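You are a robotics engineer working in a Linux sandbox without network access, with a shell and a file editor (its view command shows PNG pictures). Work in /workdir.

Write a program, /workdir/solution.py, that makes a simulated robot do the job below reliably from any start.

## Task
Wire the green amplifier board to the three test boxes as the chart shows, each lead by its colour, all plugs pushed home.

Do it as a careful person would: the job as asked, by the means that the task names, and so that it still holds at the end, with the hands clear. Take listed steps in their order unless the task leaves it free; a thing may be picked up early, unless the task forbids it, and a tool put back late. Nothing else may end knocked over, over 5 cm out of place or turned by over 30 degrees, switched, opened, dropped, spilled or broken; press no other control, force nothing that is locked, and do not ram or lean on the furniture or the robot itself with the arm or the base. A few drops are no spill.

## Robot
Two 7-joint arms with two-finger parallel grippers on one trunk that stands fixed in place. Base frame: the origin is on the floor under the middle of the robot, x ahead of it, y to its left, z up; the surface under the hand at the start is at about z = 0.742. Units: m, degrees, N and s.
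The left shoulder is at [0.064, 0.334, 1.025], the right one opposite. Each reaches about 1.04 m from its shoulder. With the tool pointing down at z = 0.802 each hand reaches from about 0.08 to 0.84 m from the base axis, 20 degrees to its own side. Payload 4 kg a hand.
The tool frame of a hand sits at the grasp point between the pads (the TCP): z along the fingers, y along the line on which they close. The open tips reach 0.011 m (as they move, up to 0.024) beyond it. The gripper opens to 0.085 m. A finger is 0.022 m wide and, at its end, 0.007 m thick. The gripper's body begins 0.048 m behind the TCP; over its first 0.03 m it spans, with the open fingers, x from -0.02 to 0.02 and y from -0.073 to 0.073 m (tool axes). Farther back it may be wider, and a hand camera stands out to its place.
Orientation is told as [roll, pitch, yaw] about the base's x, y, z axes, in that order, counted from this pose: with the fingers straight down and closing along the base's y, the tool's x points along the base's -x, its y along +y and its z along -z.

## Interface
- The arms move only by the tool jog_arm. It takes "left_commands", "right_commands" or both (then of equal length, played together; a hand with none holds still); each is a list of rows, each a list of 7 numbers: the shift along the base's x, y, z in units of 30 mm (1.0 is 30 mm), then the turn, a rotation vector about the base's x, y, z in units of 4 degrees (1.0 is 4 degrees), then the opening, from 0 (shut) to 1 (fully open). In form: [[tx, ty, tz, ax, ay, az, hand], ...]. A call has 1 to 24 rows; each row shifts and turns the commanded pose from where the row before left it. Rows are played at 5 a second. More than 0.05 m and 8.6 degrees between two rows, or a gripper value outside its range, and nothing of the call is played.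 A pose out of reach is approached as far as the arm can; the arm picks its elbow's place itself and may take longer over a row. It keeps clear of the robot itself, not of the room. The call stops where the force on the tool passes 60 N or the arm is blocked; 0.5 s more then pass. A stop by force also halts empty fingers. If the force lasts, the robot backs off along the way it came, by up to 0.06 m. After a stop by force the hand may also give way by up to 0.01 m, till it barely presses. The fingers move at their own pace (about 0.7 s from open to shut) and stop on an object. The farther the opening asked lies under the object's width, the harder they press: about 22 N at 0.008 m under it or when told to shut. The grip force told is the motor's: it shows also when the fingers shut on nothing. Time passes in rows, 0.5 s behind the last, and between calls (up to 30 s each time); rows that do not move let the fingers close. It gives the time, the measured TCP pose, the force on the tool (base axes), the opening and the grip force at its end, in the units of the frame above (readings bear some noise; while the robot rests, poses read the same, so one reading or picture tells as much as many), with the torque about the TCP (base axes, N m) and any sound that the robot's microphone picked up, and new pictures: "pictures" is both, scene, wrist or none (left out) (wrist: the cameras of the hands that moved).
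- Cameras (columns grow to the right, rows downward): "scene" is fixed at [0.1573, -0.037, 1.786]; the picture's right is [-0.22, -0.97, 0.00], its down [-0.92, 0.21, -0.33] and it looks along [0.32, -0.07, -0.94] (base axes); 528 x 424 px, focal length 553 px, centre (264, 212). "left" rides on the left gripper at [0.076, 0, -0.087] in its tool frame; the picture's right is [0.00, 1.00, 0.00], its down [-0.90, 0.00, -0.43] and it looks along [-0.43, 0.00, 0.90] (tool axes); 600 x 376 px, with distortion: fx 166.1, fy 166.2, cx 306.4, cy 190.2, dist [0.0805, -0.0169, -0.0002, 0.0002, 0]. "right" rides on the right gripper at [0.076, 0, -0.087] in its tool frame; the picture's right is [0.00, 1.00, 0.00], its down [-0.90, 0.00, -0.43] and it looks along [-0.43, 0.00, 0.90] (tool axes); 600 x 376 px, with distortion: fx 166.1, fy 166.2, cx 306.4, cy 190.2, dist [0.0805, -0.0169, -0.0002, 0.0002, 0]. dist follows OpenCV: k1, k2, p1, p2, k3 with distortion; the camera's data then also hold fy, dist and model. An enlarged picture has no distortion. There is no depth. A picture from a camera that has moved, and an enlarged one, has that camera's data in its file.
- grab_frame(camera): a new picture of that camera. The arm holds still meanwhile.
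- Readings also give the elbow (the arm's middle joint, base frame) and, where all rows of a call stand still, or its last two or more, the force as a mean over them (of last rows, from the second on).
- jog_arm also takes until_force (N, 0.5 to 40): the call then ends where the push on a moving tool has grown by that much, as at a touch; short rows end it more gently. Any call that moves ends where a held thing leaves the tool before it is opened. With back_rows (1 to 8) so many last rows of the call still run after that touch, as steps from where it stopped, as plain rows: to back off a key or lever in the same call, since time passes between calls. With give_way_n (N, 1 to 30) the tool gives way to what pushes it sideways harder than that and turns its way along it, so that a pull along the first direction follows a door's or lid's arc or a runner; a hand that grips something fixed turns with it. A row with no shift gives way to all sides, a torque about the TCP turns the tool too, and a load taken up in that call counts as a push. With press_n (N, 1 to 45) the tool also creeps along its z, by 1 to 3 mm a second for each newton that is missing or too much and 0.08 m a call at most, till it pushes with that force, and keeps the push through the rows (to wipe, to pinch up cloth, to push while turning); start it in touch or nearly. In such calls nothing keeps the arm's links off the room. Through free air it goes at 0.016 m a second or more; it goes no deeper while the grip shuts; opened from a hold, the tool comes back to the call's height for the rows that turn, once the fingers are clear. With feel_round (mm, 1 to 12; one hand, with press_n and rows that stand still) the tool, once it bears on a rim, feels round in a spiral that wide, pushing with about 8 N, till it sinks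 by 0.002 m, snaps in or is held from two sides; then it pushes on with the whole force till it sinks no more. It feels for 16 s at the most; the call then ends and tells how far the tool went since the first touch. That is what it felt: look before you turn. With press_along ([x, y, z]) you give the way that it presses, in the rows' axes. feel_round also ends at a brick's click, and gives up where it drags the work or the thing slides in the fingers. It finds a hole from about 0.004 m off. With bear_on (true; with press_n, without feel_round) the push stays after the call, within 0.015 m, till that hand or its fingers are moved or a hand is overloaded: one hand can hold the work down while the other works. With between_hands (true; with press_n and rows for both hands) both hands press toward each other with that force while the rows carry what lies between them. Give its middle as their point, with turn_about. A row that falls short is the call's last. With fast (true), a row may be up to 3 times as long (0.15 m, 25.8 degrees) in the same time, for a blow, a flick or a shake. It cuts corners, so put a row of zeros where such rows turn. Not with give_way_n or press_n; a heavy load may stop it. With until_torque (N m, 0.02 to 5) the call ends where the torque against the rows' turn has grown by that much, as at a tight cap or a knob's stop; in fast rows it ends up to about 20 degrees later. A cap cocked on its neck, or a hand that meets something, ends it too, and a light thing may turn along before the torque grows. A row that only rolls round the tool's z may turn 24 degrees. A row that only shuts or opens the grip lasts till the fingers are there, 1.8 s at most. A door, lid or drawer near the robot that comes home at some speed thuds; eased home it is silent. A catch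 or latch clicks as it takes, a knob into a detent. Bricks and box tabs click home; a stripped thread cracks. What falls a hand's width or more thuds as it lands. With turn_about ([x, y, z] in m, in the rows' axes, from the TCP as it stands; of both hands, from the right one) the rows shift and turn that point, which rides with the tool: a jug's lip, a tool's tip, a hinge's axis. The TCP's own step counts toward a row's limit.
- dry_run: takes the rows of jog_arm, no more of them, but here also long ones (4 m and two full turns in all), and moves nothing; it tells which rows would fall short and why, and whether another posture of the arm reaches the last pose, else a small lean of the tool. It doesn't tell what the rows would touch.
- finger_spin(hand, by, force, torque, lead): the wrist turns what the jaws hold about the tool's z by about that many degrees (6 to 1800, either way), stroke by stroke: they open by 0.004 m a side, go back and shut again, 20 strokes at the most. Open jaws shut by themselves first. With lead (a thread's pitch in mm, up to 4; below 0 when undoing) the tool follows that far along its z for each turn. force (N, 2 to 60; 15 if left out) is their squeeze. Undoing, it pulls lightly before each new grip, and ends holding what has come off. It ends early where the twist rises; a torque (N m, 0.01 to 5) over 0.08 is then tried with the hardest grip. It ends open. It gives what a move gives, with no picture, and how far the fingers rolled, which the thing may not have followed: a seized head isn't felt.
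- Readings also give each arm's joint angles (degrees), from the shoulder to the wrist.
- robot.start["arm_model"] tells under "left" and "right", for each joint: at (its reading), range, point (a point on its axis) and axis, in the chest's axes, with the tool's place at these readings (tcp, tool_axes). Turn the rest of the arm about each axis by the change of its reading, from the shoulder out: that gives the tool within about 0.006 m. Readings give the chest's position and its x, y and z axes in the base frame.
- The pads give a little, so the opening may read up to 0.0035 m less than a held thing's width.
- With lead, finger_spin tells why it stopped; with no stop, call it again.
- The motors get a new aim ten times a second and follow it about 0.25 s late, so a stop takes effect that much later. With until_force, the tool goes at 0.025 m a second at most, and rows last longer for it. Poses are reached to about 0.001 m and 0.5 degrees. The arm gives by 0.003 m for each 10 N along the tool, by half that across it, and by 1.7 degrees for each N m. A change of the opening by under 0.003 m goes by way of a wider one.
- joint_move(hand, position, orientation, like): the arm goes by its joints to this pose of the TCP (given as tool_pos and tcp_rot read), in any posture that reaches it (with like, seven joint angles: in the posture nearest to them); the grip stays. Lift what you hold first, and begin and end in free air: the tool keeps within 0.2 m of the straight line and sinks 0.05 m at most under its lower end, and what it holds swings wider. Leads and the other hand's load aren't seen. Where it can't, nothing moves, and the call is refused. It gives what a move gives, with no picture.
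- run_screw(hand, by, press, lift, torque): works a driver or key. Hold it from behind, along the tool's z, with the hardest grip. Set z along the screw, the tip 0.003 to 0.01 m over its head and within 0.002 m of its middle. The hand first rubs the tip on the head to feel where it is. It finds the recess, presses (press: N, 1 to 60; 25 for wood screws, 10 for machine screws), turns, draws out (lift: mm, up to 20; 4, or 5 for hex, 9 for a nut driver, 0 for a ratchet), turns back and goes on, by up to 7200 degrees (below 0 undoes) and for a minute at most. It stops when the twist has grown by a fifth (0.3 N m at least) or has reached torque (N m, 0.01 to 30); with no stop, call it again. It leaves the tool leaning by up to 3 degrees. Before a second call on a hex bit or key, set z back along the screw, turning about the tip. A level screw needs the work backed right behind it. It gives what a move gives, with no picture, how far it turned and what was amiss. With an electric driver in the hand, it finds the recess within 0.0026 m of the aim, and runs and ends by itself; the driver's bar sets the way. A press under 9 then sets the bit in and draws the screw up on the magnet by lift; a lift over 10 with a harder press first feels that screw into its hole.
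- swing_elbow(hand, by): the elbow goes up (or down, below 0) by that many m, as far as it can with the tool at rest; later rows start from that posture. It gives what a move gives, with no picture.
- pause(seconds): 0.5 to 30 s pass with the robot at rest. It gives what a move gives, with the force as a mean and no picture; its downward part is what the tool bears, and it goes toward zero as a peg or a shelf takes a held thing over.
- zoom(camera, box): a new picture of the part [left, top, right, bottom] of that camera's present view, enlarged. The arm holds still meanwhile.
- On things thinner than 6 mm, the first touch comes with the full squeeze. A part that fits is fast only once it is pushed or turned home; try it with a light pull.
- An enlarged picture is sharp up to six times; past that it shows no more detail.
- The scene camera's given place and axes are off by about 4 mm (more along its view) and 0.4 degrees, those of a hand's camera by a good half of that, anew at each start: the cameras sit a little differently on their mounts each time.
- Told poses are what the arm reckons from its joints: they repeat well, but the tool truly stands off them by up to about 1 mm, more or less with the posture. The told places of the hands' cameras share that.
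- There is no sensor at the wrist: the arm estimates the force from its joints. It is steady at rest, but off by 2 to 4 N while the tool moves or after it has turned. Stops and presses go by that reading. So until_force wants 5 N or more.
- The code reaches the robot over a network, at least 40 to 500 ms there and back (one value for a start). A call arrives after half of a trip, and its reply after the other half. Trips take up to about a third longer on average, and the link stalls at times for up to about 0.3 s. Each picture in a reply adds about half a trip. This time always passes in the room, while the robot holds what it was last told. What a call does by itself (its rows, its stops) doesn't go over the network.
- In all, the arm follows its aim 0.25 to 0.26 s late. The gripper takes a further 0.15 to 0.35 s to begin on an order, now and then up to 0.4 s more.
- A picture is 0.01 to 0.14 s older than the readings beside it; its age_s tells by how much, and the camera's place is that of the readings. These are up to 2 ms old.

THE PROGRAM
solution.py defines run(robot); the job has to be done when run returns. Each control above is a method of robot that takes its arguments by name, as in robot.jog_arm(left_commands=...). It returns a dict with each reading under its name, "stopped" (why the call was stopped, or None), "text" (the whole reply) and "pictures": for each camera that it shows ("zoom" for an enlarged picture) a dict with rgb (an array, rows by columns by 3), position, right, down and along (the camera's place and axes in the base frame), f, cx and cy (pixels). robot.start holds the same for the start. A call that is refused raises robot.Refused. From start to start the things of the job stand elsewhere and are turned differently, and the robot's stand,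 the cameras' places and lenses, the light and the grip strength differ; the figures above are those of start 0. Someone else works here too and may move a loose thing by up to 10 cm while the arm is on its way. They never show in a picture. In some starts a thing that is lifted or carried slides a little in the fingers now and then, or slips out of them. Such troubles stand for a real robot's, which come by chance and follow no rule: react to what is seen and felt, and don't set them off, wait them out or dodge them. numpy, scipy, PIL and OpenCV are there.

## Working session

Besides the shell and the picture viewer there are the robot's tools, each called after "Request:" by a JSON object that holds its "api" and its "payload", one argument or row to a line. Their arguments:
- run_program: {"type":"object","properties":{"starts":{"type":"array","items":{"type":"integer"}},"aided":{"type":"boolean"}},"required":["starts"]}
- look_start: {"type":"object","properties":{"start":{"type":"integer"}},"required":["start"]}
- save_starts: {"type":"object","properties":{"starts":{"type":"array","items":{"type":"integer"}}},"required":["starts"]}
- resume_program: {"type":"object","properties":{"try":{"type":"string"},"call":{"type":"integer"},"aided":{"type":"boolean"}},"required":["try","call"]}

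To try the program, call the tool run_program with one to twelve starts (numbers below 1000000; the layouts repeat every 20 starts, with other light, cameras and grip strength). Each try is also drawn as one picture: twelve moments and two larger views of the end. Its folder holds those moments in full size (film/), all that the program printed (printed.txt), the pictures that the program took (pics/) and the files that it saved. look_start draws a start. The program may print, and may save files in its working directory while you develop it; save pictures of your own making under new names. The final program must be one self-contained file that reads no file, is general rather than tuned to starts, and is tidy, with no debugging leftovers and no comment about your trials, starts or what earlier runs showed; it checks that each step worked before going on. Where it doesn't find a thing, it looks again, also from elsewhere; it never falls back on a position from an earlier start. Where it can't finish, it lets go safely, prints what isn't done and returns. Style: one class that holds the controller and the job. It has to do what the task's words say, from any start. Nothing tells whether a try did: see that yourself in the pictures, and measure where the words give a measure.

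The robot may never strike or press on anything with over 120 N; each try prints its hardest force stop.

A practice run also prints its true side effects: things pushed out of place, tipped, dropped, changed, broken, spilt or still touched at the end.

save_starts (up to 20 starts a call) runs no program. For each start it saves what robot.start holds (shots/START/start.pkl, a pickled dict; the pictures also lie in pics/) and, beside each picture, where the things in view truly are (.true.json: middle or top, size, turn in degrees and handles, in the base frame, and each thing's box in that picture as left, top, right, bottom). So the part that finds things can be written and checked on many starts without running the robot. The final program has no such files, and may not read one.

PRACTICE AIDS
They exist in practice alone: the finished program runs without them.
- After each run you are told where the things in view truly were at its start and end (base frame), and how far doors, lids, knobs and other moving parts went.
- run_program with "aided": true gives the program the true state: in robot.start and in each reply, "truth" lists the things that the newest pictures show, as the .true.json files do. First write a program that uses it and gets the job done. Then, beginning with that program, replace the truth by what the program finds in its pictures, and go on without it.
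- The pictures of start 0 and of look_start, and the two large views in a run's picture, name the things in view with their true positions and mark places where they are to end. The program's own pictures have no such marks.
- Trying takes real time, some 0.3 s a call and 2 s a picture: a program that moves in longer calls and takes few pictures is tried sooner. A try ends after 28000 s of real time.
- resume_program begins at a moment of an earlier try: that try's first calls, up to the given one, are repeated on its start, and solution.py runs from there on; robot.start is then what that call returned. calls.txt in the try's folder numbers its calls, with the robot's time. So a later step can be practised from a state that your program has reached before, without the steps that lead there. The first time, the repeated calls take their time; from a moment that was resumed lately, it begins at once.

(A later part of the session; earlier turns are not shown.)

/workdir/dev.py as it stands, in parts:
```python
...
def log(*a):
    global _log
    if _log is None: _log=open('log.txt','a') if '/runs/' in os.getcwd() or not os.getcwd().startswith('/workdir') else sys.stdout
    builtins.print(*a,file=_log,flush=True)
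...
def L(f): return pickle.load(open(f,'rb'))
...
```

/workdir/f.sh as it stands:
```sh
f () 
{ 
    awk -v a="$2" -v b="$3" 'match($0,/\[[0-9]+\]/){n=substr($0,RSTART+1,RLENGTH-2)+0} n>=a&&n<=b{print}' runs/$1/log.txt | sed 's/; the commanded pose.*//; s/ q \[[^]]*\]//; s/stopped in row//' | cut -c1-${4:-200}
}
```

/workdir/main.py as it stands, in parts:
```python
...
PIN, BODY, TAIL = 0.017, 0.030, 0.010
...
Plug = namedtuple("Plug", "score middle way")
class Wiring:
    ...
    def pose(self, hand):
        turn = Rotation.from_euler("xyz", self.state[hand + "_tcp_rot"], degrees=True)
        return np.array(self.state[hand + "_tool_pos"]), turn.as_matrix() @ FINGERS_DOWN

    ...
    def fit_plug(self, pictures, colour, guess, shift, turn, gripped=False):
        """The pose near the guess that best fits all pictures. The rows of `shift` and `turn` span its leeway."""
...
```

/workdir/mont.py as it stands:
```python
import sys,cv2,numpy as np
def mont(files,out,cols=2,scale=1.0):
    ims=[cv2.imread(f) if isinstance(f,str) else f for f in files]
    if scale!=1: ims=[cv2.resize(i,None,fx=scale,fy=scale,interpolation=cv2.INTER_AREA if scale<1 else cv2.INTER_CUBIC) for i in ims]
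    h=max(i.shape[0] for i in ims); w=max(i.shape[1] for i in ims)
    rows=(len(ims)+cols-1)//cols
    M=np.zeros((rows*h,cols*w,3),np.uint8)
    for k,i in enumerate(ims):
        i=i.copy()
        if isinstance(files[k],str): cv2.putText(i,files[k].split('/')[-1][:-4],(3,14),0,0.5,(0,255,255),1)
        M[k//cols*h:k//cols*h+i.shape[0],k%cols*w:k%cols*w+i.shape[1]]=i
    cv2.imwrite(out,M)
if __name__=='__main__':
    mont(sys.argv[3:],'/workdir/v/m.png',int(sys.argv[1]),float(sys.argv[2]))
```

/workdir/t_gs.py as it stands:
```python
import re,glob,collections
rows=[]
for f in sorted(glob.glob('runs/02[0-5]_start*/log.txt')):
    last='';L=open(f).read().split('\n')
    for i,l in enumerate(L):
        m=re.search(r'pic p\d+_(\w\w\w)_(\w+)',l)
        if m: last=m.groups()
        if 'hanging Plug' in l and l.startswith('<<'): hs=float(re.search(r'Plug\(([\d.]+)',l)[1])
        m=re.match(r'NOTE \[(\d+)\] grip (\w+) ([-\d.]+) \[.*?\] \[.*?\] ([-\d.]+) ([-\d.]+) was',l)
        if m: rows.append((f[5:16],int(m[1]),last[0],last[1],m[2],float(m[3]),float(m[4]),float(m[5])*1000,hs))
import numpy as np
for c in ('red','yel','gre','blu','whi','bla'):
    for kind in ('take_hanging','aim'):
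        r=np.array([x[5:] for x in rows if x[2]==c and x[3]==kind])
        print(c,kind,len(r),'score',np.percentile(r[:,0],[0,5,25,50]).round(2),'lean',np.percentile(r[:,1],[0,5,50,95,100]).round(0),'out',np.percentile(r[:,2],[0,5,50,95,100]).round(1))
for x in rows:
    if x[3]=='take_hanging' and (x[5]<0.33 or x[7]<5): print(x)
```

```bash
cd /workdir; sed -i "s/        if m: rows.append/        if m and last: rows.append/" t_gs.py; python3 t_gs.py; . ./f.sh; f 025_start52 209 232 190
```

```text
red take_hanging 32 score [0.54 0.59 0.64 0.67] lean [32. 34. 36. 45. 47.] out [ 3.9  5.8  8.4  9.8 10.2]
red aim 36 score [0.4  0.45 0.52 0.54] lean [32. 34. 37. 53. 54.] out [ 4.4  5.8  8.6 10.3 10.6]
yel take_hanging 37 score [0.22 0.42 0.6  0.64] lean [22. 34. 36. 43. 48.] out [-6.1 -2.   8.2 10.4 12.1]
yel aim 39 score [0.2  0.23 0.48 0.51] lean [22. 23. 36. 41. 48.] out [ 3.3  3.4  8.3 10.8 11.9]
gre take_hanging 39 score [0.48 0.51 0.65 0.66] lean [26. 34. 36. 43. 46.] out [ 0.2  6.1  8.3  9.4 11.3]
gre aim 45 score [0.3  0.35 0.47 0.49] lean [26. 34. 37. 44. 57.] out [ 0.9  2.6  8.3 10.3 10.9]
blu take_hanging 37 score [0.57 0.59 0.65 0.67] lean [34. 34. 36. 39. 41.] out [-4.2  0.1  8.   9.4 12.3]
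blu aim 35 score [0.38 0.46 0.49 0.52] lean [34. 34. 36. 37. 41.] out [ 2.6  7.   8.6 10.7 11.9]
whi take_hanging 35 score [0.16 0.31 0.38 0.4 ] lean [27. 34. 35. 37. 41.] out [ 5.2  6.2  8.4  9.6 14.8]
whi aim 34 score [0.22 0.33 0.35 0.4 ] lean [32. 34. 35. 38. 41.] out [-9.   5.7  8.6 11.9 17.6]
bla take_hanging 30 score [0.59 0.63 0.66 0.67] lean [34. 34. 36. 37. 38.] out [ 1.7  4.9  8.1  9.6 13. ]
bla aim 27 score [0.31 0.41 0.45 0.48] lean [34. 34. 36. 38. 41.] out [ 5.1  5.9  8.1  9.8 13.5]
('022_start25', 750, 'whi', 'take_hanging', 'right', 0.3024, 35.5225, 9.6, 0.39)
('022_start29', 290, 'gre', 'take_hanging', 'left', 0.5882, 33.739, 0.2, 0.32)
('022_start29', 401, 'blu', 'take_hanging', 'left', 0.6127, 38.0541, 0.6, 0.33)
('022_start34', 498, 'bla', 'take_hanging', 'left', 0.6186, 36.8426, 1.7, 0.62)
('024_start38', 301, 'blu', 'take_hanging', 'left', 0.5945, 40.1491, -2.0, 0.39)
('024_start40', 163, 'yel', 'take_hanging', 'right', 0.6025, 39.178, -0.4, 0.46)
('024_start49', 140, 'yel', 'take_hanging', 'left', 0.4227, 38.9108, -2.0, 0.5)
('024_start49', 175, 'yel', 'take_hanging', 'left', 0.5133, 43.3348, 0.2, 0.47)
('024_start49', 193, 'yel', 'take_hanging', 'left', 0.4203, 42.35, -6.1000000000000005, 0.34)
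('025_start43', 154, 'yel', 'take_hanging', 'right', 0.6836, 31.5044, 4.7, 0.46)
('025_start43', 314, 'blu', 'take_hanging', 'left', 0.6491, 35.0153, 2.9, 0.47)
('025_start50', 58, 'red', 'take_hanging', 'left', 0.599, 36.0569, 3.9, 0.71)
('025_start50', 158, 'yel', 'take_hanging', 'right', 0.2232, 22.3793, 3.8, 0.33)
('025_start50', 631, 'bla', 'take_hanging', 'left', 0.6619, 36.4581, 4.5, 0.67)
('025_start51', 191, 'yel', 'take_hanging', 'right', 0.452, 42.6227, -2.1, 0.32)
('025_start51', 321, 'gre', 'take_hanging', 'left', 0.5077, 39.5763, 1.5, 0.36)
('025_start51', 455, 'blu', 'take_hanging', 'left', 0.5688, 38.4331, -4.2, 0.36)
('025_start51', 570, 'whi', 'take_hanging', 'right', 0.1561, 27.3058, 5.8, 0.3)
('025_start51', 599, 'whi', 'take_hanging', 'right', 0.3124, 35.8616, 9.1, 0.29)
('025_start52', 432, 'whi', 'take_hanging', 'left', 0.3135, 32.0205, 7.2, 0.41)
  [209] t514.6 jog_arm l [0.4597, -0.0814, 1.2326] [-24.2, -7.4, 28.1] F [-1.9, 2.4, -2.5] gap 0.0115 
<< pick True cpu 17.5
NOTE [209] STEP green pick True {'left': 'across', 'right': None}
>> take_hanging [right green 0] [209]
  [210] t519.9 jog_arm l [0.5265, 0.0205, 1.2503] [-0.1, 59.8, 178.7] F [-3.3, 2.4, -0.2] gap 0.012 
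  [211] t521.6 jog_arm r [0.4398, -0.411, 1.17] [-0.1, -15.2, 21.7] F [2.8, 1.0, 0.9] gap 0.0057 
  [212] t525.1 jog_arm r [0.6035, -0.041, 1.0123] [-0.2, -34.9, 101.3] F [0.7, -0.1, -0.2] gap 0.0057 
  [213] pic p049_gre_find_hanging right
  [214] t528.6 jog_arm r [0.4848, -0.0631, 1.0107] [-0.1, -35.1, 100.7] F [2.2, 0.9, -0.3] gap 0.0057 
  [215] pic p050_gre_find_hanging right
NOTE [215] hanging Plug(0.73,[0.5242 0.0137 0.9306],[0.106 0.35  0.931]) [ 0.0042 -0.0083  0.0086]
<< find_hanging Plug(0.73,[0.5242 0.0137 0.9306],[0.106 0.35  0.931]) cpu 3.2
NOTE [215] take [20 45.0000] 0.3437
  [216] t533.3 jog_arm r [0.5548, -0.0277, 0.9616] [9.2, -29.5, 114.4] F [0.8, 0.6, -1.3] gap 0.0512 
  [217] t535.2 jog_arm r [0.5296, 0.0114, 0.9487] [9.1, -29.6, 114.3] F [1.6, 0.2, -1.0] gap 0.0512 
  [218] t537.2 jog_arm r [0.5294, 0.0117, 0.9487] [9.1, -29.6, 114.3] F [1.8, 0.4, -1.3] gap 0.0 
  [219] t539.2 jog_arm r [0.5294, 0.0117, 0.9487] [9.1, -29.6, 114.3] F [1.8, 0.5, -1.3] gap 0.0504 
  [220] t540.5 jog_arm r [0.5538, -0.0296, 0.9612] [9.1, -29.7, 114.3] F [0.7, 0.9, -1.1] gap 0.0504 
<< take_hanging False cpu 3.5
NOTE [220] STEP green take False {'left': 'across', 'right': None}
  [221] t545.0 jog_arm r [0.4409, -0.4101, 1.1692] [0.3, -15.3, 21.5] F [4.6, 0.3, 1.0] gap 0.0504 
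>> take_hanging [right green 1] [221]
  [222] t546.9 jog_arm l [0.527, 0.0188, 1.2525] [-0.2, 60.3, 153.4] F [-4.1, 1.8, -0.8] gap 0.0115 
  [223] t548.7 jog_arm r [0.4408, -0.4101, 1.1694] [0.3, -15.3, 21.5] F [4.6, 0.8, 0.6] gap 0.004 
  [224] t552.9 jog_arm r [0.6034, -0.0409, 1.0118] [-0.3, -35.1, 101.2] F [2.1, -0.3, -0.7] gap 0.004 
  [225] pic p051_gre_find_hanging right
  [226] t557.8 jog_arm r [0.4858, -0.0631, 1.0109] [0.1, -34.6, 101.0] F [0.7, -0.1, -1.5] gap 0.004 
  [227] pic p052_gre_find_hanging right
NOTE [227] hanging Plug(0.75,[0.522  0.0125 0.9322],[0.259 0.295 0.919]) [ 0.002  -0.0095  0.0102]
<< find_hanging Plug(0.75,[0.522  0.0125 0.9322],[0.259 0.295 0.919]) cpu 4.2
NOTE [227] take [0 40.0000] 0.1396
  [228] t563.1 jog_arm r [0.5354, -0.0363, 0.9631] [10.1, -24.7, 94.4] F [2.0, 0.0, -0.6] gap 0.0517 
  [229] t565.0 jog_arm r [0.528, 0.0107, 0.9512] [10.1, -24.6, 94.4] F [2.5, -0.6, 0.5] gap 0.0517 
  [230] t567.1 jog_arm r [0.5278, 0.0103, 0.9512] [10.1, -24.7, 94.4] F [2.8, -0.3, 0.3] gap 0.0 
  [231] t568.8 jog_arm r [0.5278, 0.0103, 0.9512] [10.1, -24.7, 94.4] F [2.6, 0.2, 0.3] gap 0.05 
  [232] t570.2 jog_arm r [0.537, -0.0367, 0.9631] [10.1, -24.8, 94.4] F [0.9, 0.5, -0.6] gap 0.05 
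<< take_hanging False cpu 4.6
NOTE [232] STEP green take False {'left': 'across', 'right': None}
```

```bash
cd /workdir; python3 mont.py 3 0.9 runs/025_start52/p049*.png runs/025_start52/p05[0-2]*.png runs/025_start50/p03[89]*.png  runs/025_start50/p04[01]*.png; cat src/20_motion.py
```

```text
    # ------------------------------------------------------------------ readings

    def pose(self, hand):
        turn = Rotation.from_euler("xyz", self.state[hand + "_tcp_rot"], degrees=True)
        return np.array(self.state[hand + "_tool_pos"]), turn.as_matrix() @ FINGERS_DOWN

    def joints(self, hand):
        return np.radians(self.state[hand + "_joint angles"])

    def gap(self, hand):
        return self.state[hand + "_finger_gap"]

    def force(self, hand):
        return np.array(self.state[hand + "_contact_force"])

    def call(self, control, **arguments):
        try:
            reply = getattr(self.robot, control)(**arguments)
        except self.robot.Refused as refusal:
            return {"stopped": f"refused: {refusal}"}
        self.state.update(reply)
        self.snapped |= "snap" in (reply.get("heard") or "")
        for hand in HANDS:
            if self.gap(hand) < 0.008:
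                self.holds[hand] = None
        return reply

    # ------------------------------------------------------------------ arm model

    @staticmethod
    def attitude(heading, lean=0.0):
        """Tool axes with the fingers leaning toward `heading` and the camera on the near, lower side."""
        return Rotation.from_euler("yz", [-lean, heading], degrees=True).as_matrix() @ FINGERS_DOWN

    def read_chain(self, hand):
        model = self.state["arm_model"][hand]
        axes, origin = np.array(self.state["chest axes"]).T, np.array(self.state["chest position"])
        joint_axes = np.array(model["axis"]) @ axes.T
        joint_axes /= np.linalg.norm(joint_axes, axis=1, keepdims=True)
        cross = np.array([np.cross(np.eye(3), axis) for axis in joint_axes])
        return dict(at=np.radians(model["at"]), range=np.radians(model["range"]), axes=joint_axes,
                    cross=cross, cross2=cross @ cross, points=np.array(model["point"]) @ axes.T + origin,
                    tcp=axes @ model["tcp"] + origin,
                    tool=Rotation.from_matrix(axes @ np.array(model["tool_axes"]).T).as_matrix())

    def forward(self, hand, q):
        """Tool position, tool axes, joint points and Jacobian at the joint angles q."""
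        chain = self.chain[hand]
        change = (q - chain["at"])[:, None, None]
        turns = np.eye(3) + np.sin(change) * chain["cross"] + (1 - np.cos(change)) * chain["cross2"]
        turn, shift = np.eye(3), np.zeros(3)
        points, axes = np.empty((7, 3)), np.empty((7, 3))
        for i in range(7):
            points[i], axes[i] = turn @ chain["points"][i] + shift, turn @ chain["axes"][i]
            turn = turn @ turns[i]
            shift = points[i] - turn @ chain["points"][i]
        tcp = turn @ chain["tcp"] + shift
        return tcp, turn @ chain["tool"], points, np.vstack([np.cross(axes, tcp - points).T, axes.T])

    def inverse(self, hand, q, position, axes, steps=25):
        """The joint angles for a pose that lie nearest to q, or None."""
        q = np.array(q, float)
        for _ in range(steps):
            tcp, tool, _, jacobian = self.forward(hand, q)
            error = np.r_[position - tcp, cv2.Rodrigues(axes @ tool.T)[0].ravel()]
            if np.abs(error).max() < 2e-4:
                return q
            step = jacobian.T @ np.linalg.solve(jacobian @ jacobian.T + 2e-5 * np.eye(6), error)
            q += step * min(1.0, 0.3 / np.abs(step).max())
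        return None

    def spheres(self, hand, q):
        """Centres and radii of spheres that cover the arm."""
        tcp, tool, points, _ = self.forward(hand, q)
        links = np.vstack([np.linspace(points[1], points[3], 7), np.linspace(points[3], points[5], 6)[1:]])
        parts = np.array([[0, 0, -0.25, 0.048], [0, 0, -0.19, 0.048], [0, 0, -0.14, 0.048],
                          [-0.005, 0, -0.085, 0.048], [0.076, 0, -0.09, 0.025],
                          [0.06, 0.03, -0.14, 0.025], [0.06, -0.03, -0.14, 0.025],
                          [0, 0.05, -0.064, 0.018], [0, -0.05, -0.064, 0.018],
                          [0, 0.026, -0.02, 0.02], [0, -0.026, -0.02, 0.02], [0, 0, 0, 0.022]])
        return (np.vstack([links, tcp + parts[:, :3] @ tool.T]),
                np.r_[np.full(len(links), 0.055), parts[:, 3]])

    def clearance(self, hand, q, other_q=None):
        """Least distance of the arm from the side wall, the chart and the other arm."""
        centres, radii = self.spheres(hand, q)
        others, other_radii = self.spheres(OTHER[hand], self.joints(OTHER[hand]) if other_q is None else other_q)
        apart = np.linalg.norm(centres[:, None] - others, axis=2) - radii[:, None] - other_radii
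        room = min((centres[:, 1] - radii).min() - self.wall_y, apart.min() - 0.015)
        if self.station is not None:
            local = self.to_station(centres)
            front = (0.25 - local[:, 0]) * 0.88 + (centres[:, 2] - TABLE_Z) * 0.47
            outside = np.maximum.reduce([front, np.abs(local[:, 1]) - 0.23, centres[:, 2] - TABLE_Z - 0.29])
            room = min(room, (outside - radii).min())
        return room

    def slack(self, hand, q):
        """Least distance of a joint from its limits, radians."""
        limits = self.chain[hand]["range"]
        return min((q - limits[:, 0]).min(), (limits[:, 1] - q).min())

    def discomfort(self, hand, q):
        """Low for a posture with the elbow up, the wrist bent, and room all round."""
        limits = self.chain[hand]["range"]
        near_limit = np.maximum(0, (0.5, 0.3, 0.5, 0.3, 0.5, 0.5, 0.5) - np.minimum(q - limits[:, 0], limits[:, 1] - q))
        return (8 * (near_limit ** 2).sum() + 0.3 * q[2] ** 2 + max(0, 0.6 - q[5]) ** 2
                + 600 * max(0, 0.06 - self.clearance(hand, q)) ** 2)

    def postures(self, hand, position, axes):
        """The postures that reach a pose within the joints' limits, the most comfortable first."""
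        wrist = position - 0.31 * axes[:, 2] - self.chain[hand]["points"][1]
        azimuth = np.arctan2(wrist[1], wrist[0]) * np.sign(self.chain[hand]["axes"][0, 2])
        seeds = [np.array([azimuth, 0.6, 0, 1.5, 0, 0.9, roll]) for roll in (0, 1.6, -1.6, 3.1)]
        seed = min(seeds, key=lambda q: -np.trace(self.forward(hand, q)[1].T @ axes))
        first = self.inverse(hand, seed, position, axes, 80)
        if first is None:
            return []
        family = [first]
        for sign in (1, -1):
            q, way = first, sign * np.eye(7)[2]
            for _ in range(18):
                null = np.linalg.svd(self.forward(hand, q)[3])[2][-1]
                way = null * np.sign(null @ way)
                q = self.inverse(hand, q + 0.22 * way, position, axes)
                if q is None:
                    break
                family.append(q)
        family += [q * [1, 1, 1, 1, 1, -1, 1] + [0, 0, 0, 0, np.pi, 0, np.pi] for q in family if q[5] < 0]
        family = [(q + np.pi) % (2 * np.pi) - np.pi for q in family]
        family = [q for q in family if self.slack(hand, q) > 0.08]
        return sorted(family, key=lambda q: self.discomfort(hand, q))

    @staticmethod
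    def between(start, end, count):
        """`count` evenly spaced poses after `start`, up to `end`."""
        turn = Rotation.from_matrix(end[1] @ start[1].T).as_rotvec()
        return [(start[0] + t * (end[0] - start[0]), Rotation.from_rotvec(t * turn).as_matrix() @ start[1])
                for t in np.arange(1, count + 1) / count]

    @staticmethod
    def rows_needed(start, end, step):
        angle = Rotation.from_matrix(end[1] @ start[1].T).magnitude()
        return int(max(1, np.ceil(np.linalg.norm(end[0] - start[0]) / step), np.ceil(angle / np.radians(7))))

    def follow(self, hand, q, end):
        """The posture in which a straight move from q to the pose `end` arrives, or None if it is unsafe."""
        start = self.forward(hand, q)[:2]
        least = min(0.005, self.clearance(hand, q) - 0.002)
        tightest = min(0.04, self.slack(hand, q) - 0.01)
        for position, axes in self.between(start, end, self.rows_needed(start, end, 0.03)):
            q = self.inverse(hand, q, position, axes)
            if q is None or self.slack(hand, q) < tightest or self.clearance(hand, q) < least:
                return None
        return q

    def sweep_is_clear(self, hand, q, lowest):
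        """Whether the arm can go by its joints from where it is to q, with the tool above `lowest`."""
        start = self.joints(hand)
        least = min(0.005, self.clearance(hand, start) - 0.002)
        return all(self.clearance(hand, on_way) >= least and self.forward(hand, on_way)[0][2] > lowest
                   for on_way in np.linspace(start, q, 16))

    # ------------------------------------------------------------------ moves

    def jog(self, goals, step=0.035, **options):
        """Move one or both hands straight to their goals, {hand: (position, axes)}. Returns whether they got there."""
        starts = {hand: self.pose(hand) for hand in goals}
        count = max(self.rows_needed(starts[hand], goals[hand], step) for hand in goals)
        rows = {}
        for hand, (position, axes) in goals.items():
            turn = Rotation.from_matrix(axes @ starts[hand][1].T).as_rotvec(degrees=True)
            row = np.r_[(position - starts[hand][0]) / 0.03, turn / 4] / count
            rows[hand] = [[*row.tolist(), self.opening[hand]]] * count
        for first in range(0, count, 24):
            commands = {hand + "_commands": rows[hand][first:first + 24] for hand in goals}
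            if self.call("jog_arm", **commands, **options)["stopped"]:
                return False
        return all(np.linalg.norm(self.pose(hand)[0] - goals[hand][0]) < 0.008 for hand in goals)

    def carry(self, goals, step, **options):
        """Like jog, for moves with a lead in the hands: in stages, between which an elbow that has sunk is raised."""
        count = max(self.rows_needed(self.pose(hand), goals[hand], step) for hand in goals) // 7 + 1
        for poses in zip(*(self.between(self.pose(hand), goals[hand], count) for hand in goals)):
            for hand, pose in zip(goals, poses):
                ahead = self.follow(hand, self.joints(hand), pose)
                tight = ahead is None or abs(ahead[2]) > 0.55 or ahead[5] < 0.3 or self.clearance(hand, ahead) < 0.035
                if tight and abs(self.joints(hand)[2]) > 0.15:
                    self.call("swing_elbow", hand=hand, by=0.2)
            if not self.jog(dict(zip(goals, poses)), step, **options):
                return False
        return True

    def shift(self, hand, by, **options):
        position, axes = self.pose(hand)
        return self.jog({hand: (position + by, axes)}, **options)

    def rise(self, hand, height, **options):
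        """Go straight up, if need be, till the tool is this high over the table."""
        missing = TABLE_Z + height - self.pose(hand)[0][2]
        return missing < 0.005 or self.shift(hand, missing * UP, **options)

    def steps(self, hand, shifts, **options):
        """Play the shifts as the rows of one call."""
        rows = [[*(np.array(shift) / 0.03).tolist(), 0, 0, 0, self.opening[hand]] for shift in shifts]
        self.call("jog_arm", **{hand + "_commands": rows}, **options)

    def swing(self, hand, position, axes, q, may_halve=True):
        """Go by the joints to a pose, into the posture q; in two halves if the robot refuses the whole way."""
        orientation = Rotation.from_matrix(axes @ FINGERS_DOWN).as_euler("xyz", degrees=True)
        stopped = self.call("joint_move", hand=hand, position=position.tolist(), orientation=orientation.tolist(),
                            like=np.degrees(q).tolist())["stopped"]
        if stopped and stopped.startswith("refused") and may_halve:
            half = (self.joints(hand) + q) / 2
            return self.swing(hand, *self.forward(hand, half)[:2], half, False) and self.swing(hand, position, axes, q, False)
        return not stopped

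    def travel(self, hand, position, axes, step=0.035):
        """Bring a hand through free air to a pose and into a good posture. Returns whether it is there."""
        position = np.array(position, float)
        lowest = min(position[2], self.pose(hand)[0][2]) - 0.04
        straight = self.follow(hand, self.joints(hand), (position, axes))
        worst = np.inf if straight is None else self.discomfort(hand, straight)
        if worst > 0.2:
            better = (q for q in self.postures(hand, position, axes)[:12]
                      if self.discomfort(hand, q) < worst - 0.12 and self.sweep_is_clear(hand, q, lowest))
            start = self.joints(hand)
            for q in islice(better, 3):
                if self.swing(hand, position, axes, q):
                    return True
                if np.abs(self.joints(hand) - start).max() > 0.02:
                    return False
        return straight is not None and self.jog({hand: (position, axes)}, step)

    def grip(self, hand, width):
        """Open or shut the fingers toward `width`; returns the gap they reach."""
        self.opening[hand] = float(np.clip(width / 0.085, 0, 1))
        if width > 0:
            self.holds[hand] = None
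        self.steps(hand, np.zeros((1, 3)))
        return self.gap(hand)
```

View /workdir/v/m.png

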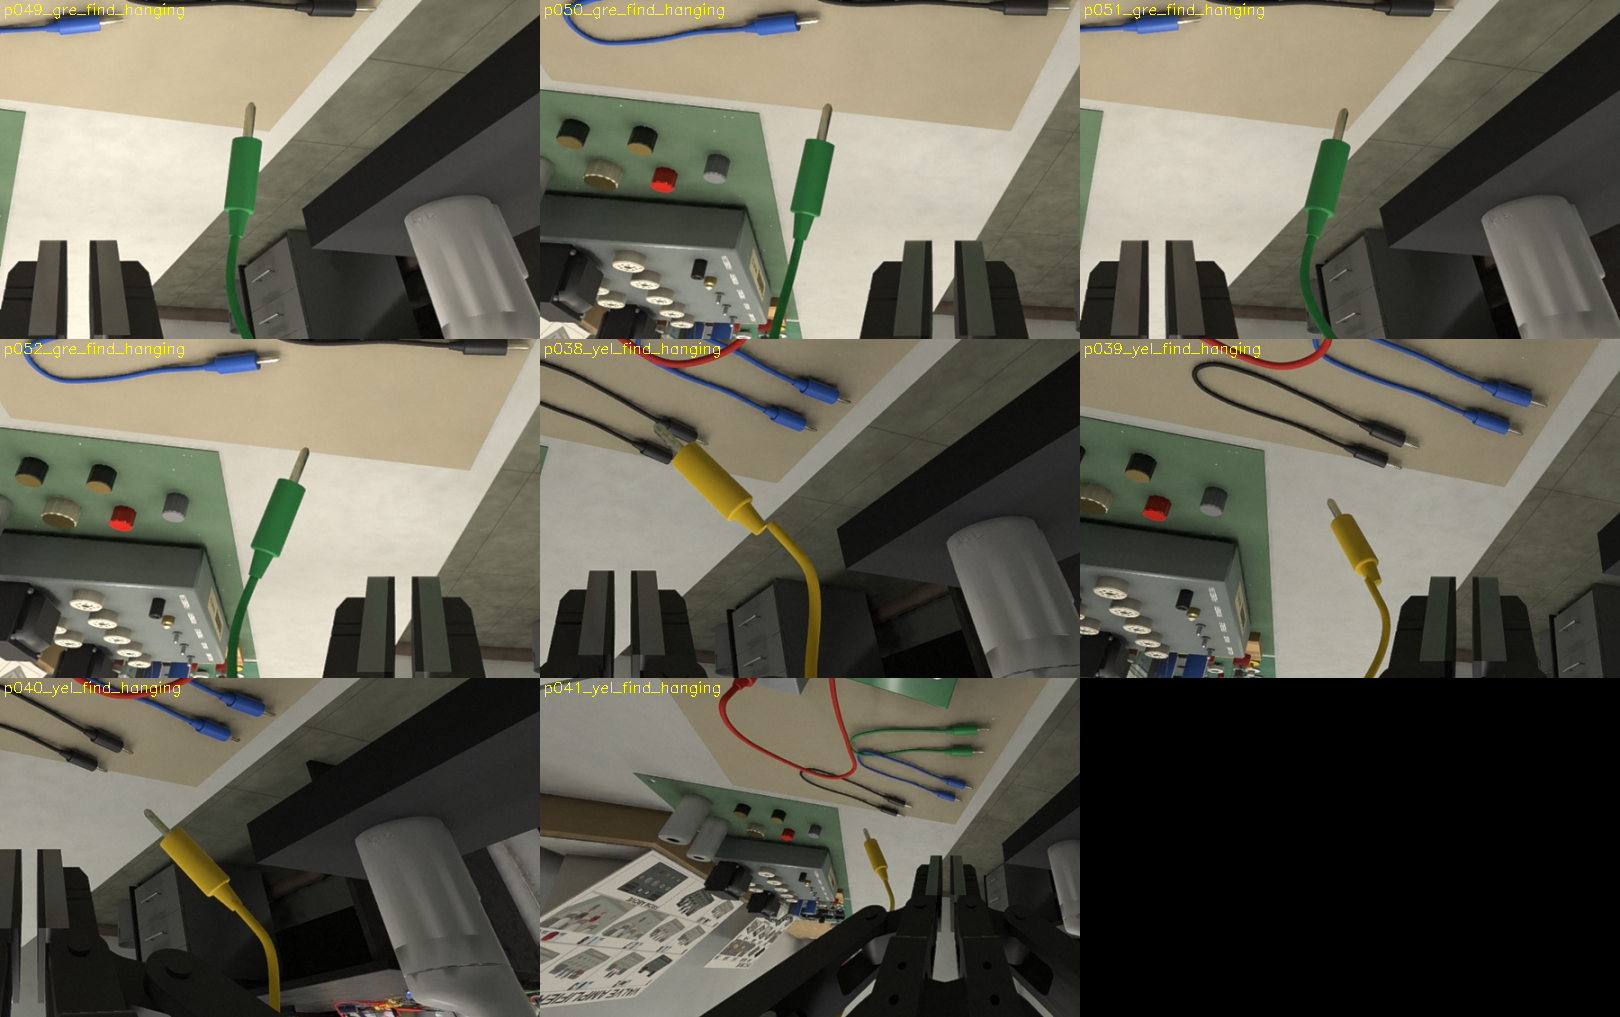

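```bash
cd /workdir; export OMP_NUM_THREADS=1; for r in 020 021 022 023 024 025; do echo $r $(ls -d runs/${r}_* | wc -l) $(cat runs/${r}_*/log.txt | grep "STEP" | awk '{print $5,$6}' | grep -v "True" | sort | uniq -c | tr '\n' ';') unplug $(cat runs/${r}_*/log.txt | grep -c "STEP.*unplug"); done; grep -h "STEP.*\(first\|second\) False" runs/02[2-5]_*/log.txt | grep -v "yellow second" | cut -c1-100
cat > t_g2.py <<'E'
from dev import *
d='runs/025_start50/'
class F:
    class Refused(Exception): pass
    start=L(d+'start.pk')
w=Wiring(F())
import glob
for f in ['p042','p047']:
    p=L(glob.glob(d+f+'*pkl')[0]); w.state.update(p['state']); hand='right'
    position,axes=w.pose(hand); middle=position+axes@np.array([0.0055,0,0.0191]); way=axes@np.array([-0.5754,0,-0.8179]); across=np.cross(axes[:,1],way)
    for slid in (0,0.006,0.012,0.018):
      for ac in (0,0.006,-0.006):
        pl=w.fit_plug([p],'yellow',Plug(0,middle+slid*way+ac*across,way),[0.003*way,0.003*across,0.001*axes[:,1]],[0.06*across,0.01*axes[:,1]],True)
        m,wy=axes.T@(pl.middle-position),axes.T@pl.way
        print(f,slid,ac,round(pl.score,2),m,round(np.degrees(np.arctan2(-wy[0],-wy[2]))),round(((np.array([0.011,0,0.024])-m)@wy+BODY/2)*1000,1))
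E
python3 t_g2.py
```

```text
020 4 4 board False; 2 box False; 23 let go; 19 pick False; 23 take False; unplug 1
021 1 unplug 0
022 4 2 board False; 9 box False; 27 let go; 8 pick False; 6 take False; unplug 2
023 4 7 board False; 7 box False; 9 let go; 2 pick False; 4 take False; unplug 0
024 4 5 first False; 31 let go; 1 second False; 9 take False; unplug 0
025 8 46 let go; 8 second False; 5 take False; unplug 0
NOTE [385] STEP blue second False {'left': None, 'right': 'upright'}
NOTE [294] STEP green first False {'left': 'upright', 'right': 'upright'}
NOTE [317] STEP green first False {'left': 'upright', 'right': 'upright'}
NOTE [324] STEP green first False {'left': 'askew', 'right': 'upright'}
NOTE [378] STEP green first False {'left': 'upright', 'right': 'upright'}
NOTE [394] STEP green first False {'left': 'askew', 'right': 'upright'}
NOTE [380] STEP green second False {'left': None, 'right': 'upright'}
p042 0 0 0.11 [0.0008 0.0033 0.0205] 38 6.0
p042 0 0.006 0.22 [-0.0112  0.0006  0.0231] 24 5.2
p042 0 -0.006 0.04 [0.0099 0.0011 0.0174] 34 8.9
p042 0.006 0 0.22 [-0.0094  0.0007  0.0203] 22 3.8
p042 0.006 0.006 0.22 [-0.0098  0.0007  0.021 ] 23 4.2
p042 0.006 -0.006 0.29 [-0.0071  0.0002  0.0005] 42 -14.5
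p042 0.012 0 0.28 [-0.008   0.0001  0.0017] 39 -14.3
p042 0.012 0.006 0.29 [-0.0079  0.0002  0.0018] 43 -14.2
p042 0.012 -0.006 0.19 [-0.002   0.0002  0.0094] 19 -3.0
p042 0.018 0 0.33 [-0.0057  0.0001 -0.0008] 50 -13.8
p042 0.018 0.006 0.29 [-0.0083  0.0002  0.0022] 39 -14.1
p042 0.018 -0.006 0.33 [-0.0048  0.0001 -0.0022] 49 -14.2
p047 0 0 0.16 [0.0131 0.0004 0.0198] 34 12.7
p047 0 0.006 0.23 [-0.0133  0.001   0.0233] 29 2.6
p047 0 -0.006 0.18 [0.015  0.0009 0.0159] 31 10.1
p047 0.006 0 0.23 [-0.0054  0.0003  0.0114] 24 -3.1
p047 0.006 0.006 0.23 [-0.0103 -0.0001  0.0189] 28 0.7
p047 0.006 -0.006 0.23 [-0.0048  0.0004  0.0108] 23 -3.4
p047 0.012 0 0.23 [-0.0051  0.0003  0.0111] 24 -3.3
p047 0.012 0.006 0.23 [-0.0101 -0.0001  0.0187] 27 0.6
p047 0.012 -0.006 0.22 [-0.0043  0.0003  0.0095] 24 -4.5
p047 0.018 0 0.22 [-0.0045  0.0003  0.0097] 24 -4.4
p047 0.018 0.006 0.23 [-0.0055  0.0003  0.0115] 24 -3.1
p047 0.018 -0.006 0.22 [-0.0042  0.0003  0.0093] 24 -4.6
```

```bash
cd /workdir; cat src/25_places.py src/60_pick.py src/45_chart.py; sed -n 80,120p dev.py; cat mkdev.py
```

```text
    def azimuth(self, hand, position):
        """The direction from the hand's shoulder to a place, degrees."""
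        offset = position - self.chain[hand]["points"][1]
        return np.degrees(np.arctan2(offset[1], offset[0]))

    def easy(self, hand, position, lean, roll=0):
        """An attitude at this place that keeps the wrist well within its range."""
        return self.attitude(self.azimuth(hand, position) + 33 + roll, lean)

    def park(self, hand):
        """Raise a hand to its own side, out of the other's way."""
        position = np.array([0.46, 0.38, 1.1] if hand == "left" else [0.44, self.wall_y + 0.16, 1.17])
        if np.linalg.norm(self.pose(hand)[0] - position) < 0.01:
            return True
        self.rise(hand, 0.19)
        return self.travel(hand, position, self.easy(hand, position, 15))

    # ------------------------------------------------------------------ picking a lead up

    def look_over(self, hand, turn):
        """Take pictures of the hand's side of the table; each turn takes them from another place."""
        beyond, left = [(-0.06, 0.2), (-0.1, 0.26), (0.02, 0.14), (0.08, 0.22)][turn]
        position = self.from_station(beyond, SIDE[hand] * left, TABLE_Z + 0.27)
        self.park(OTHER[hand])
        if self.travel(hand, position, self.easy(hand, position, 10)):
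            for left in (0.3, 0.0) if hand == "left" else (-0.26,):
                for beyond in (-0.11, 0.11):
                    centre = self.from_station(beyond, left, TABLE_Z + BODY_RADIUS)
                    self.overview.append((self.look(hand, centre, (0.13, 0.17, 0)), centre))

    def level(self, point):
        """How high over the table a thing lies at this place."""
        beyond, left = self.to_station(point)
        if abs(left) < 0.125 and -0.085 < beyond < 0.025:
            return BOARD_HEIGHT
        return BOX_HEIGHT if abs(left) < 0.135 and 0.045 < beyond < 0.155 else 0.0

    def spot_lead(self, colour):
        """Roughly where a plug of this colour lies, or None. Looks anew, from elsewhere, if the overview shows none."""
        for turn in range(4):
            if not self.overview:
                for hand in HANDS:
                    self.look_over(hand, turn)
            for propped, height in product((False, True), (0.0, BOARD_HEIGHT, BOX_HEIGHT)):
                plugs = [plug for picture, centre in self.overview if height == 0 or abs(self.to_station(centre)[1]) < 0.1
                         for plug in self.lying_plugs(picture, colour, centre + height * UP, (0.11, 0.15), propped)
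                         if (propped or self.level(plug.middle) == height) and self.to_station(plug.middle)[0] < 0.22
                         and self.times_tried(plug.middle, 0.02) < 3]
                if plugs:
                    return max(plugs, key=lambda plug: plug.score - 0.1 * self.times_tried(plug.middle, 0.06))
            self.overview = []
            for hand in HANDS * (turn == 1):
                self.shake_off(hand)
        return None

    def times_tried(self, point, within):
        return sum(np.linalg.norm(point - tried) < within for tried in self.tried_grips)

    def crowding(self, picture, plug, along):
        """What speaks against gripping a lying plug at `along` from its middle."""
        side = self.unit(np.cross(UP, plug.way))
        flat = self.grid((along, 0, 0), 0.012, 0.025, 0.001)
        points = plug.middle + flat[..., :1] * plug.way + flat[..., 1:2] * side
        shares = [self.sample(picture, points, self.likeness(picture, colour))[0] for colour in COLOURS]
        taken = np.max([share - np.percentile(share, 30) for share in shares], axis=0)
        under_fingers = max(taken[:, 7:18].mean(), taken[:, -18:-7].mean())
        spot = plug.middle + along * plug.way
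        beyond, left = self.to_station(spot)
        room = min(np.hypot(max(0, abs(left) - 0.135), max(0, -0.085 - beyond)), left + 0.39, 0.46 - left)
        return (under_fingers + 3 * max(0, 0.07 - room) + 1200 * along ** 2 - 0.3 * plug.score
                + 0.2 * self.times_tried(spot, 0.004) + 0.1 * self.times_tried(spot, 0.015))

    @staticmethod
    def pinching(spot, axes, short=0.0):
        """The pose in which the fingertips reach just past a spot on a lying plug's axis, or stand `short` of that."""
        return spot - (0.0205 + 0.008 * np.abs(axes[2, :2]).sum() + short) * axes[:, 2], axes

    def pick_attitude(self, hand, spot, way):
        """Fingers down across a plug, turned and tipped so that the arm can take it and lift it; None if it can't."""
        heading = np.degrees(np.arctan2(way[1], way[0]))

        def effort(axes):
            position = self.pinching(spot, axes)[0]
            for q in self.postures(hand, position, axes)[:1]:
                high = self.follow(hand, q, (position + 0.3 * UP, axes))
                if high is not None and self.clearance(hand, q) > 0.003:
                    return (self.discomfort(hand, q) + self.discomfort(hand, high) + 10 * (1 + axes[2, 2])
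                            + 0.15 * np.abs(q - self.joints(hand)).max())
            return np.inf

        for tip in (0, 7, 10, 13, 16, 20):
            off_wall = Rotation.from_rotvec(-tip * np.sign(way[0]) * self.unit(way * (1, 1, 0)), degrees=True).as_matrix()
            choices = [off_wall @ self.attitude(heading + roll, lean) for roll in (0, 180) for lean in (0, -10, 10)]
            efforts = [effort(axes) for axes in choices]
            if min(efforts) < np.inf:
                return choices[np.argmin(efforts)]
        return None

    def pick(self, colour):
        """Find the lead, take it across one of its plugs and lift it clear. Returns whether a hand has it."""
        rough = self.spot_lead(colour)
        if rough is None:
            return False
        hand = "left" if self.to_station(rough.middle)[1] > 0 else "right"
        self.park(OTHER[hand])
        self.opening[hand] = 0.019 / 0.085
        position = rough.middle + 0.16 * UP
        position[1] = max(position[1], self.wall_y + 0.13)
        if not self.travel(hand, position, self.easy(hand, position, 0)):
            self.tried_grips.append(rough.middle)
            return False
        picture = self.look(hand, rough.middle, (0.075, 0.075, 0))
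        plugs = (self.lying_plugs(picture, colour, rough.middle, (0.06, 0.06), rough.way[2] != 0)
                 or self.lying_plugs(picture, colour, rough.middle, (0.06, 0.06), True))
        if not plugs:
            self.tried_grips.append(rough.middle)
            return False
        plug, along = min(product(plugs, (0, -0.005, 0.005, -0.01, 0.01, -0.015, 0.015)),
                          key=lambda grip: self.crowding(picture, *grip))
        self.tried_grips.append(plug.middle + along * plug.way)
        if not self.take_lying(hand, colour, plug, along, picture):
            self.draw_out(hand, colour, min(plugs, key=lambda plug: self.crowding(picture, plug, PIN_GRIP)), picture)
            return False
        self.tried_grips = []
        if not (self.shift(hand, 0.06 * UP, step=0.012) and self.rise(hand, 0.34, step=0.025)):
            return False
        return self.lift_high(hand)

    def take_lying(self, hand, colour, plug, along, first_picture):
        """Come down over a lying plug, look at it once more, and grip it at `along` from its middle."""
        width = 2 * (PIN_RADIUS if along == PIN_GRIP else BODY_RADIUS)
        self.opening[hand] = (width + 0.007) / 0.085
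        spot = plug.middle + along * plug.way
        axes = self.pick_attitude(hand, spot, plug.way)
        if axes is None or not (self.rise(hand, 0.12) and self.travel(hand, *self.pinching(spot, axes, 0.125))
                                and self.jog({hand: self.pinching(spot, axes, 0.055)})):
            return False
        propped = plug.way[2] != 0
        pictures = [self.look(hand, plug.middle, (0.04, 0.04, 0))] + [first_picture] * int(propped)
        plug = self.fit_lying(pictures, colour, plug, propped)
        self.note("lying", plug, along)
        if plug.score < 0.3:
            return False
        spot = plug.middle + along * plug.way
        goal = self.pinching(np.r_[spot[:2], max(spot[2], TABLE_Z + BODY_RADIUS)], axes)[0]
        # Onto a pin the fingers slide from the front, pushing back what lies next to it.
        run_up = 0.025 * (along == PIN_GRIP) * self.unit(plug.way * (1, 1, 0))
        self.jog({hand: (goal - run_up - 0.02 * axes[:, 2], axes)}, 0.01, until_force=10)
        self.jog({hand: (goal - run_up + 0.004 * propped * axes[:, 2], axes)}, 0.005, until_force=8)
        if run_up.any():
            self.shift(hand, run_up, step=0.005, until_force=8)
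        if self.pose(hand)[0][2] > goal[2] + 0.002:
            return False
        if not width - 0.003 < self.grip(hand, 0) < width + 0.0016:
            self.grip(hand, width + 0.007)
            return False
        self.holds[hand], self.in_hand[hand] = "across", (axes.T @ (plug.middle - goal), axes.T @ plug.way)
        return True

    def draw_out(self, hand, colour, plug, picture):
        """Draw a plug that lies too close to other things to a freer place, by its pin."""
        level = self.unit(plug.way * (1, 1, 0))
        shifts = [-0.05 * Rotation.from_euler("z", turn, degrees=True).apply(level) for turn in (0, -35, 35, -70, 70)]
        by = min(shifts, key=lambda by: self.crowding(picture, plug._replace(middle=plug.middle + by), 0) + 8 * by @ level)
        if self.take_lying(hand, colour, plug, PIN_GRIP, picture):
            self.steps(hand, [0.006 * UP] * 2 + [by / 5] * 5 + [-0.005 * UP] * 2, until_force=12)
            self.grip(hand, 0.012)
    # ------------------------------------------------------------------ reading the chart

    def wiring_in_view(self, picture):
        """The leads that a picture of the chart shows, as (colour, board index, box index), or None."""
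        green = cv2.morphologyEx((self.likeness(picture, "green") > 0.5).astype(np.uint8), cv2.MORPH_OPEN, np.ones((9, 9)))
        contours = cv2.findContours(green, cv2.RETR_EXTERNAL, cv2.CHAIN_APPROX_NONE)[0]
        for contour in sorted(contours, key=cv2.contourArea, reverse=True)[:2]:
            edge = contour[:, 0].astype(np.float32)
            corners = np.float32([edge[np.argmax(edge @ way)] for way in ((1, -1), (-1, -1), (-1, 1), (1, 1))])
            warp = cv2.getPerspectiveTransform(np.float32([(-0.5, 0), (0.5, 0), (0.5, 1), (-0.5, 1)]), corners)
            image = cv2.medianBlur(picture["rgb"], 3).astype(np.float32) + 6

            def tones(places):
                pixels = cv2.perspectiveTransform(np.float32([places]), warp)
                return np.log(cv2.remap(image, pixels, None, cv2.INTER_LINEAR, None, cv2.BORDER_REPLICATE)[0])

            paper = np.median(tones([(u, v) for u in (-0.54, 0.54) for v in (0.2, 0.5, 0.8)]), axis=0)

            def unlikeness(places):
                errors = (tones(places) - paper)[:, None] - np.log(CHART_INKS)
                return np.linalg.norm(errors - 0.4 * errors.mean(axis=2, keepdims=True), axis=2)

            board = np.array([((i - 2.5) * 0.153, 0.78) for i in range(6)])
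            boxes = np.array([((i // 2 - 1) * 0.368 + (i % 2 - 0.5) * 0.153, 1.42) for i in range(6)])
            ends = list(zip(*(linear_sum_assignment(unlikeness(dots).T)[1] for dots in (board, boxes))))
            drawn = [np.any([unlikeness(np.linspace(board[start], boxes[end], 30) + (aside, 0)).argmin(axis=1) == ink
                             for aside in (-0.008, -0.004, 0, 0.004, 0.008)], axis=0).mean()
                     for ink, (start, end) in enumerate(ends)]
            self.note("chart", drawn)
            if min(drawn) > 0.6:
                return [(colour, int(start), int(end)) for colour, (start, end) in zip(COLOURS, ends)]
        return None

    def read_chart(self):
        """Look at the chart that stands behind the boxes; returns its leads, or None."""
        self.park("right")
        for beyond, left, height, widen in ((0.08, 0.02, 0.3, 1), (0.05, 0.06, 0.33, 1.3), (0.06, -0.03, 0.27, 1.3), (0, 0, 0.33, 1.7)):
            if self.travel("left", self.from_station(beyond, left, TABLE_Z + height), self.attitude(0, LEAN)):
                picture = self.look("left", self.from_station(0.315, 0, TABLE_Z + 0.1), widen * np.array([0.045, 0.2, 0.085]))
                leads = self.wiring_in_view(picture)
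                if leads:
                    return leads
        return None

    d='/workdir/runs/'+name; n=int(name.split('start')[1])
    f=Fake(n%20)
    if os.path.exists(d+'/start.pk'): f.start=L(d+'/start.pk')
    w=(cls or Run)(f); w.robot=robot
    st=L(max(x for x in glob.glob(d+'/state*.pk') if int(x[-7:-3])<=call))
    w.__dict__.update(st); w.ncall=call; w.state.update({k:v for k,v in robot.start.items()})
    return w
def P(run,t):
    import glob,json
    z=[l.split() for l in open(f'/workdir/runs/{run}/calls.txt')]; z=[l for l in z if l[3] in('zoom','grab_frame')]
    fs=sorted(glob.glob(f'/workdir/runs/{run}/pics/*zoom*.png'),key=lambda f:int(f.split('/')[-1].split('_')[0]))
    f=[f for f,q in zip(fs,z) if float(q[1])>=t][0]
    p={k:np.array(v) if isinstance(v,list) else v for k,v in json.load(open(f[:-3]+'json')).items()}; p['rgb']=cv2.imread(f)[...,::-1].copy(); return p
import sys,re
m=open('main.py').read(); m=m[:m.index('def run(robot):')]
d=open('dev.py').read(); d=d[:d.index('def resume(')].replace("; sys.path.insert(0,'/workdir')","").replace('from main import *\n','')
d=re.sub(r"class Fake:.*?\ndef L\(f\).*?\n","",d,flags=re.S)
extra=open(sys.argv[1]).read() if len(sys.argv)>1 else ''
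open('solution.py','w').write(m+d+'''
class Cap(Exception): pass
class R(Run):
    def next_step(s,*a):
        if s.state['clock']>1900: raise Cap()
        return super().next_step(*a)
'''+extra+'''
def run(robot):
    try: R(robot).work()
    except Cap: print('capped')
''')
```

```bash
cd /workdir; cp -r src old/src025; cat > t_pr.py <<'E'
import re,glob
for f in sorted(glob.glob('runs/02[2-5]_start*/log.txt')):
    L=open(f).read().split('\n'); cur=[]
    for l in L:
        m=re.match(r'>> plug_in \[(\w+) (\w+) \[(\w+) (\d)\] (\d)',l)
        if m: cur=[f[5:16],m[2],m[3],m[5]]
        m=re.match(r'NOTE \[\d+\] grip \w+ ([-\d.]+) \[.*?\] \[.*?\] ([-\d.]+) ([-\d.]+) was',l)
        if m: out=float(m[3])*1000
        m=re.match(r'NOTE \[\d+\] pressed (\d+) ([-\d.]+) (\w+)',l)
        if m: cur+= [(int(m[1]),round(float(m[2])*1000,1),m[3][0])]
        m=re.match(r'NOTE \[\d+\] stands ([\d.]+) \[(.*)\]',l)
        if m:
            z=float(m[2].split()[2])*1000
            p=[c for c in cur if isinstance(c,tuple)]
            if len(p)>1 or p[0][1]<17 or p[0][2]=='F' or z>1: print(cur,m[1],round(z,1),'out',round(out,1))
E
python3 t_pr.py
```

```text
['022_start25', 'red', 'board', '0', (21, 3.4, 'F'), (27, 20.4, 'T')] 0.4701 -0.2 out 8.8
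['022_start25', 'red', 'box', '6', (21, 16.9, 'T')] 0.4643 -1.6 out 9.5
['022_start25', 'white', 'box', '0', (21, 12.2, 'F'), (27, 24.2, 'F')] 0.2563 10.1 out 8.6
['022_start25', 'white', 'box', '2', (21, 14.0, 'F'), (27, 21.9, 'T')] 0.2698 1.4 out 8.2
['022_start29', 'yellow', 'board', '0', (21, 16.4, 'F'), (27, 17.2, 'T')] 0.3774 2.1 out 8.0
['022_start29', 'white', 'box', '0', (21, 14.5, 'F'), (27, 18.3, 'T')] 0.2160 1.3 out 8.8
['022_start34', 'red', 'board', '0', (21, 3.1, 'F'), (27, 19.7, 'T')] 0.4371 -0.5 out 8.7
['022_start37', 'red', 'board', '0', (21, 16.2, 'T')] 0.5131 -0.9 out 9.4
['022_start37', 'red', 'box', '0', (21, 15.7, 'F'), (27, 18.5, 'T')] 0.3603 -1.0 out 9.3
['022_start37', 'yellow', 'board', '0', (21, 16.6, 'T')] 0.4696 -0.1 out 9.3
['022_start37', 'white', 'board', '0', (21, 16.3, 'T')] 0.2370 -1.9 out 8.1
['022_start37', 'white', 'box', '0', (21, 13.2, 'F'), (27, 19.2, 'T')] 0.2286 -2.3 out 10.0
['023_start25', 'green', 'board', '0', (21, 3.7, 'F'), (27, 11.2, 'F')] 0.2735 15.2 out 9.6
['023_start25', 'green', 'board', '2', (21, 4.0, 'F'), (27, 6.5, 'F')] 0.3817 13.4 out 8.9
['023_start25', 'green', 'board', '6', (21, 3.3, 'F'), (27, 5.0, 'F')] 0.3953 15.9 out 5.8
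['023_start29', 'blue', 'board', '0', (21, 16.9, 'T')] 0.5038 0.2 out 8.5
['023_start29', 'blue', 'box', '0', (21, 16.3, 'T')] 0.4306 0.5 out 10.2
['023_start34', 'blue', 'box', '0', (21, 16.8, 'T')] 0.3427 -1.3 out 8.4
['023_start37', 'blue', 'box', '0', (21, 16.3, 'T')] 0.4026 -1.2 out 8.6
['024_start40', 'red', 'box', '0', (21, 16.7, 'T')] 0.3959 -1.7 out 9.6
['024_start40', 'green', 'box', '0', (21, 16.9, 'T')] 0.4148 0.9 out 8.4
['024_start45', 'green', 'board', '0', (21, 16.1, 'F'), (27, 22.7, 'T')] 0.2827 2.1 out 8.6
['024_start45', 'green', 'board', '1', (21, 16.3, 'F'), (27, 17.0, 'F')] 0.2428 2.9 out 2.2
['024_start45', 'green', 'board', '3', (21, 15.5, 'F'), (27, 20.9, 'T')] 0.2995 4.2 out 7.3
['024_start45', 'green', 'board', '5', (21, 17.0, 'T')] 0.2596 4.5 out 9.6
['024_start49', 'black', 'box', '0', (21, 15.9, 'T')] 0.2172 8.9 out 7.5
['025_start41', 'black', 'box', '0', (21, 16.2, 'T')] 0.3101 1.4 out 8.8
['025_start43', 'green', 'box', '0', (21, 16.8, 'T')] 0.3639 -1.2 out 8.4
['025_start43', 'blue', 'box', '0', (21, 16.4, 'T')] 0.4085 -1.2 out 7.0
['025_start43', 'white', 'board', '0', (21, 16.4, 'T')] 0.3219 0.3 out 7.8
['025_start46', 'blue', 'board', '0', (21, 16.9, 'T')] 0.4708 0.1 out 9.2
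['025_start46', 'black', 'box', '0', (21, 16.5, 'T')] 0.3417 -0.9 out 8.6
['025_start50', 'yellow', 'box', '0', (21, 21.2, 'F')] 0.2496 6.8 out 3.6
['025_start50', 'yellow', 'box', '1', (21, 20.1, 'F')] 0.2454 7.6 out 3.1
['025_start50', 'yellow', 'box', '2', (21, 21.6, 'F'), (27, 21.6, 'F')] 0.2714 6.4 out 3.9
['025_start50', 'yellow', 'box', '3', (21, 21.6, 'F'), (27, 21.6, 'F')] 0.2175 -4.2 out 4.1
['025_start50', 'yellow', 'box', '4', (21, 20.9, 'F'), (27, 21.0, 'F')] 0.2441 6.8 out 3.5
['025_start50', 'yellow', 'box', '5', (21, 21.4, 'F'), (27, 21.5, 'F')] 0.2678 6.4 out 3.9
['025_start50', 'yellow', 'box', '6', (21, 21.0, 'F'), (27, 20.9, 'F')] 0.2056 -4.3 out 3.9
['025_start51', 'green', 'box', '0', (21, 15.7, 'F')] 0.3730 2.1 out 8.3
['025_start51', 'black', 'box', '0', (21, 18.3, 'T')] 0.1961 1.7 out 8.1
['025_start52', 'blue', 'box', '0', (21, 16.9, 'T')] 0.4080 -1.4 out 6.9
['025_start52', 'white', 'board', '0', (21, 16.2, 'T')] 0.3392 0.3 out 6.0
```

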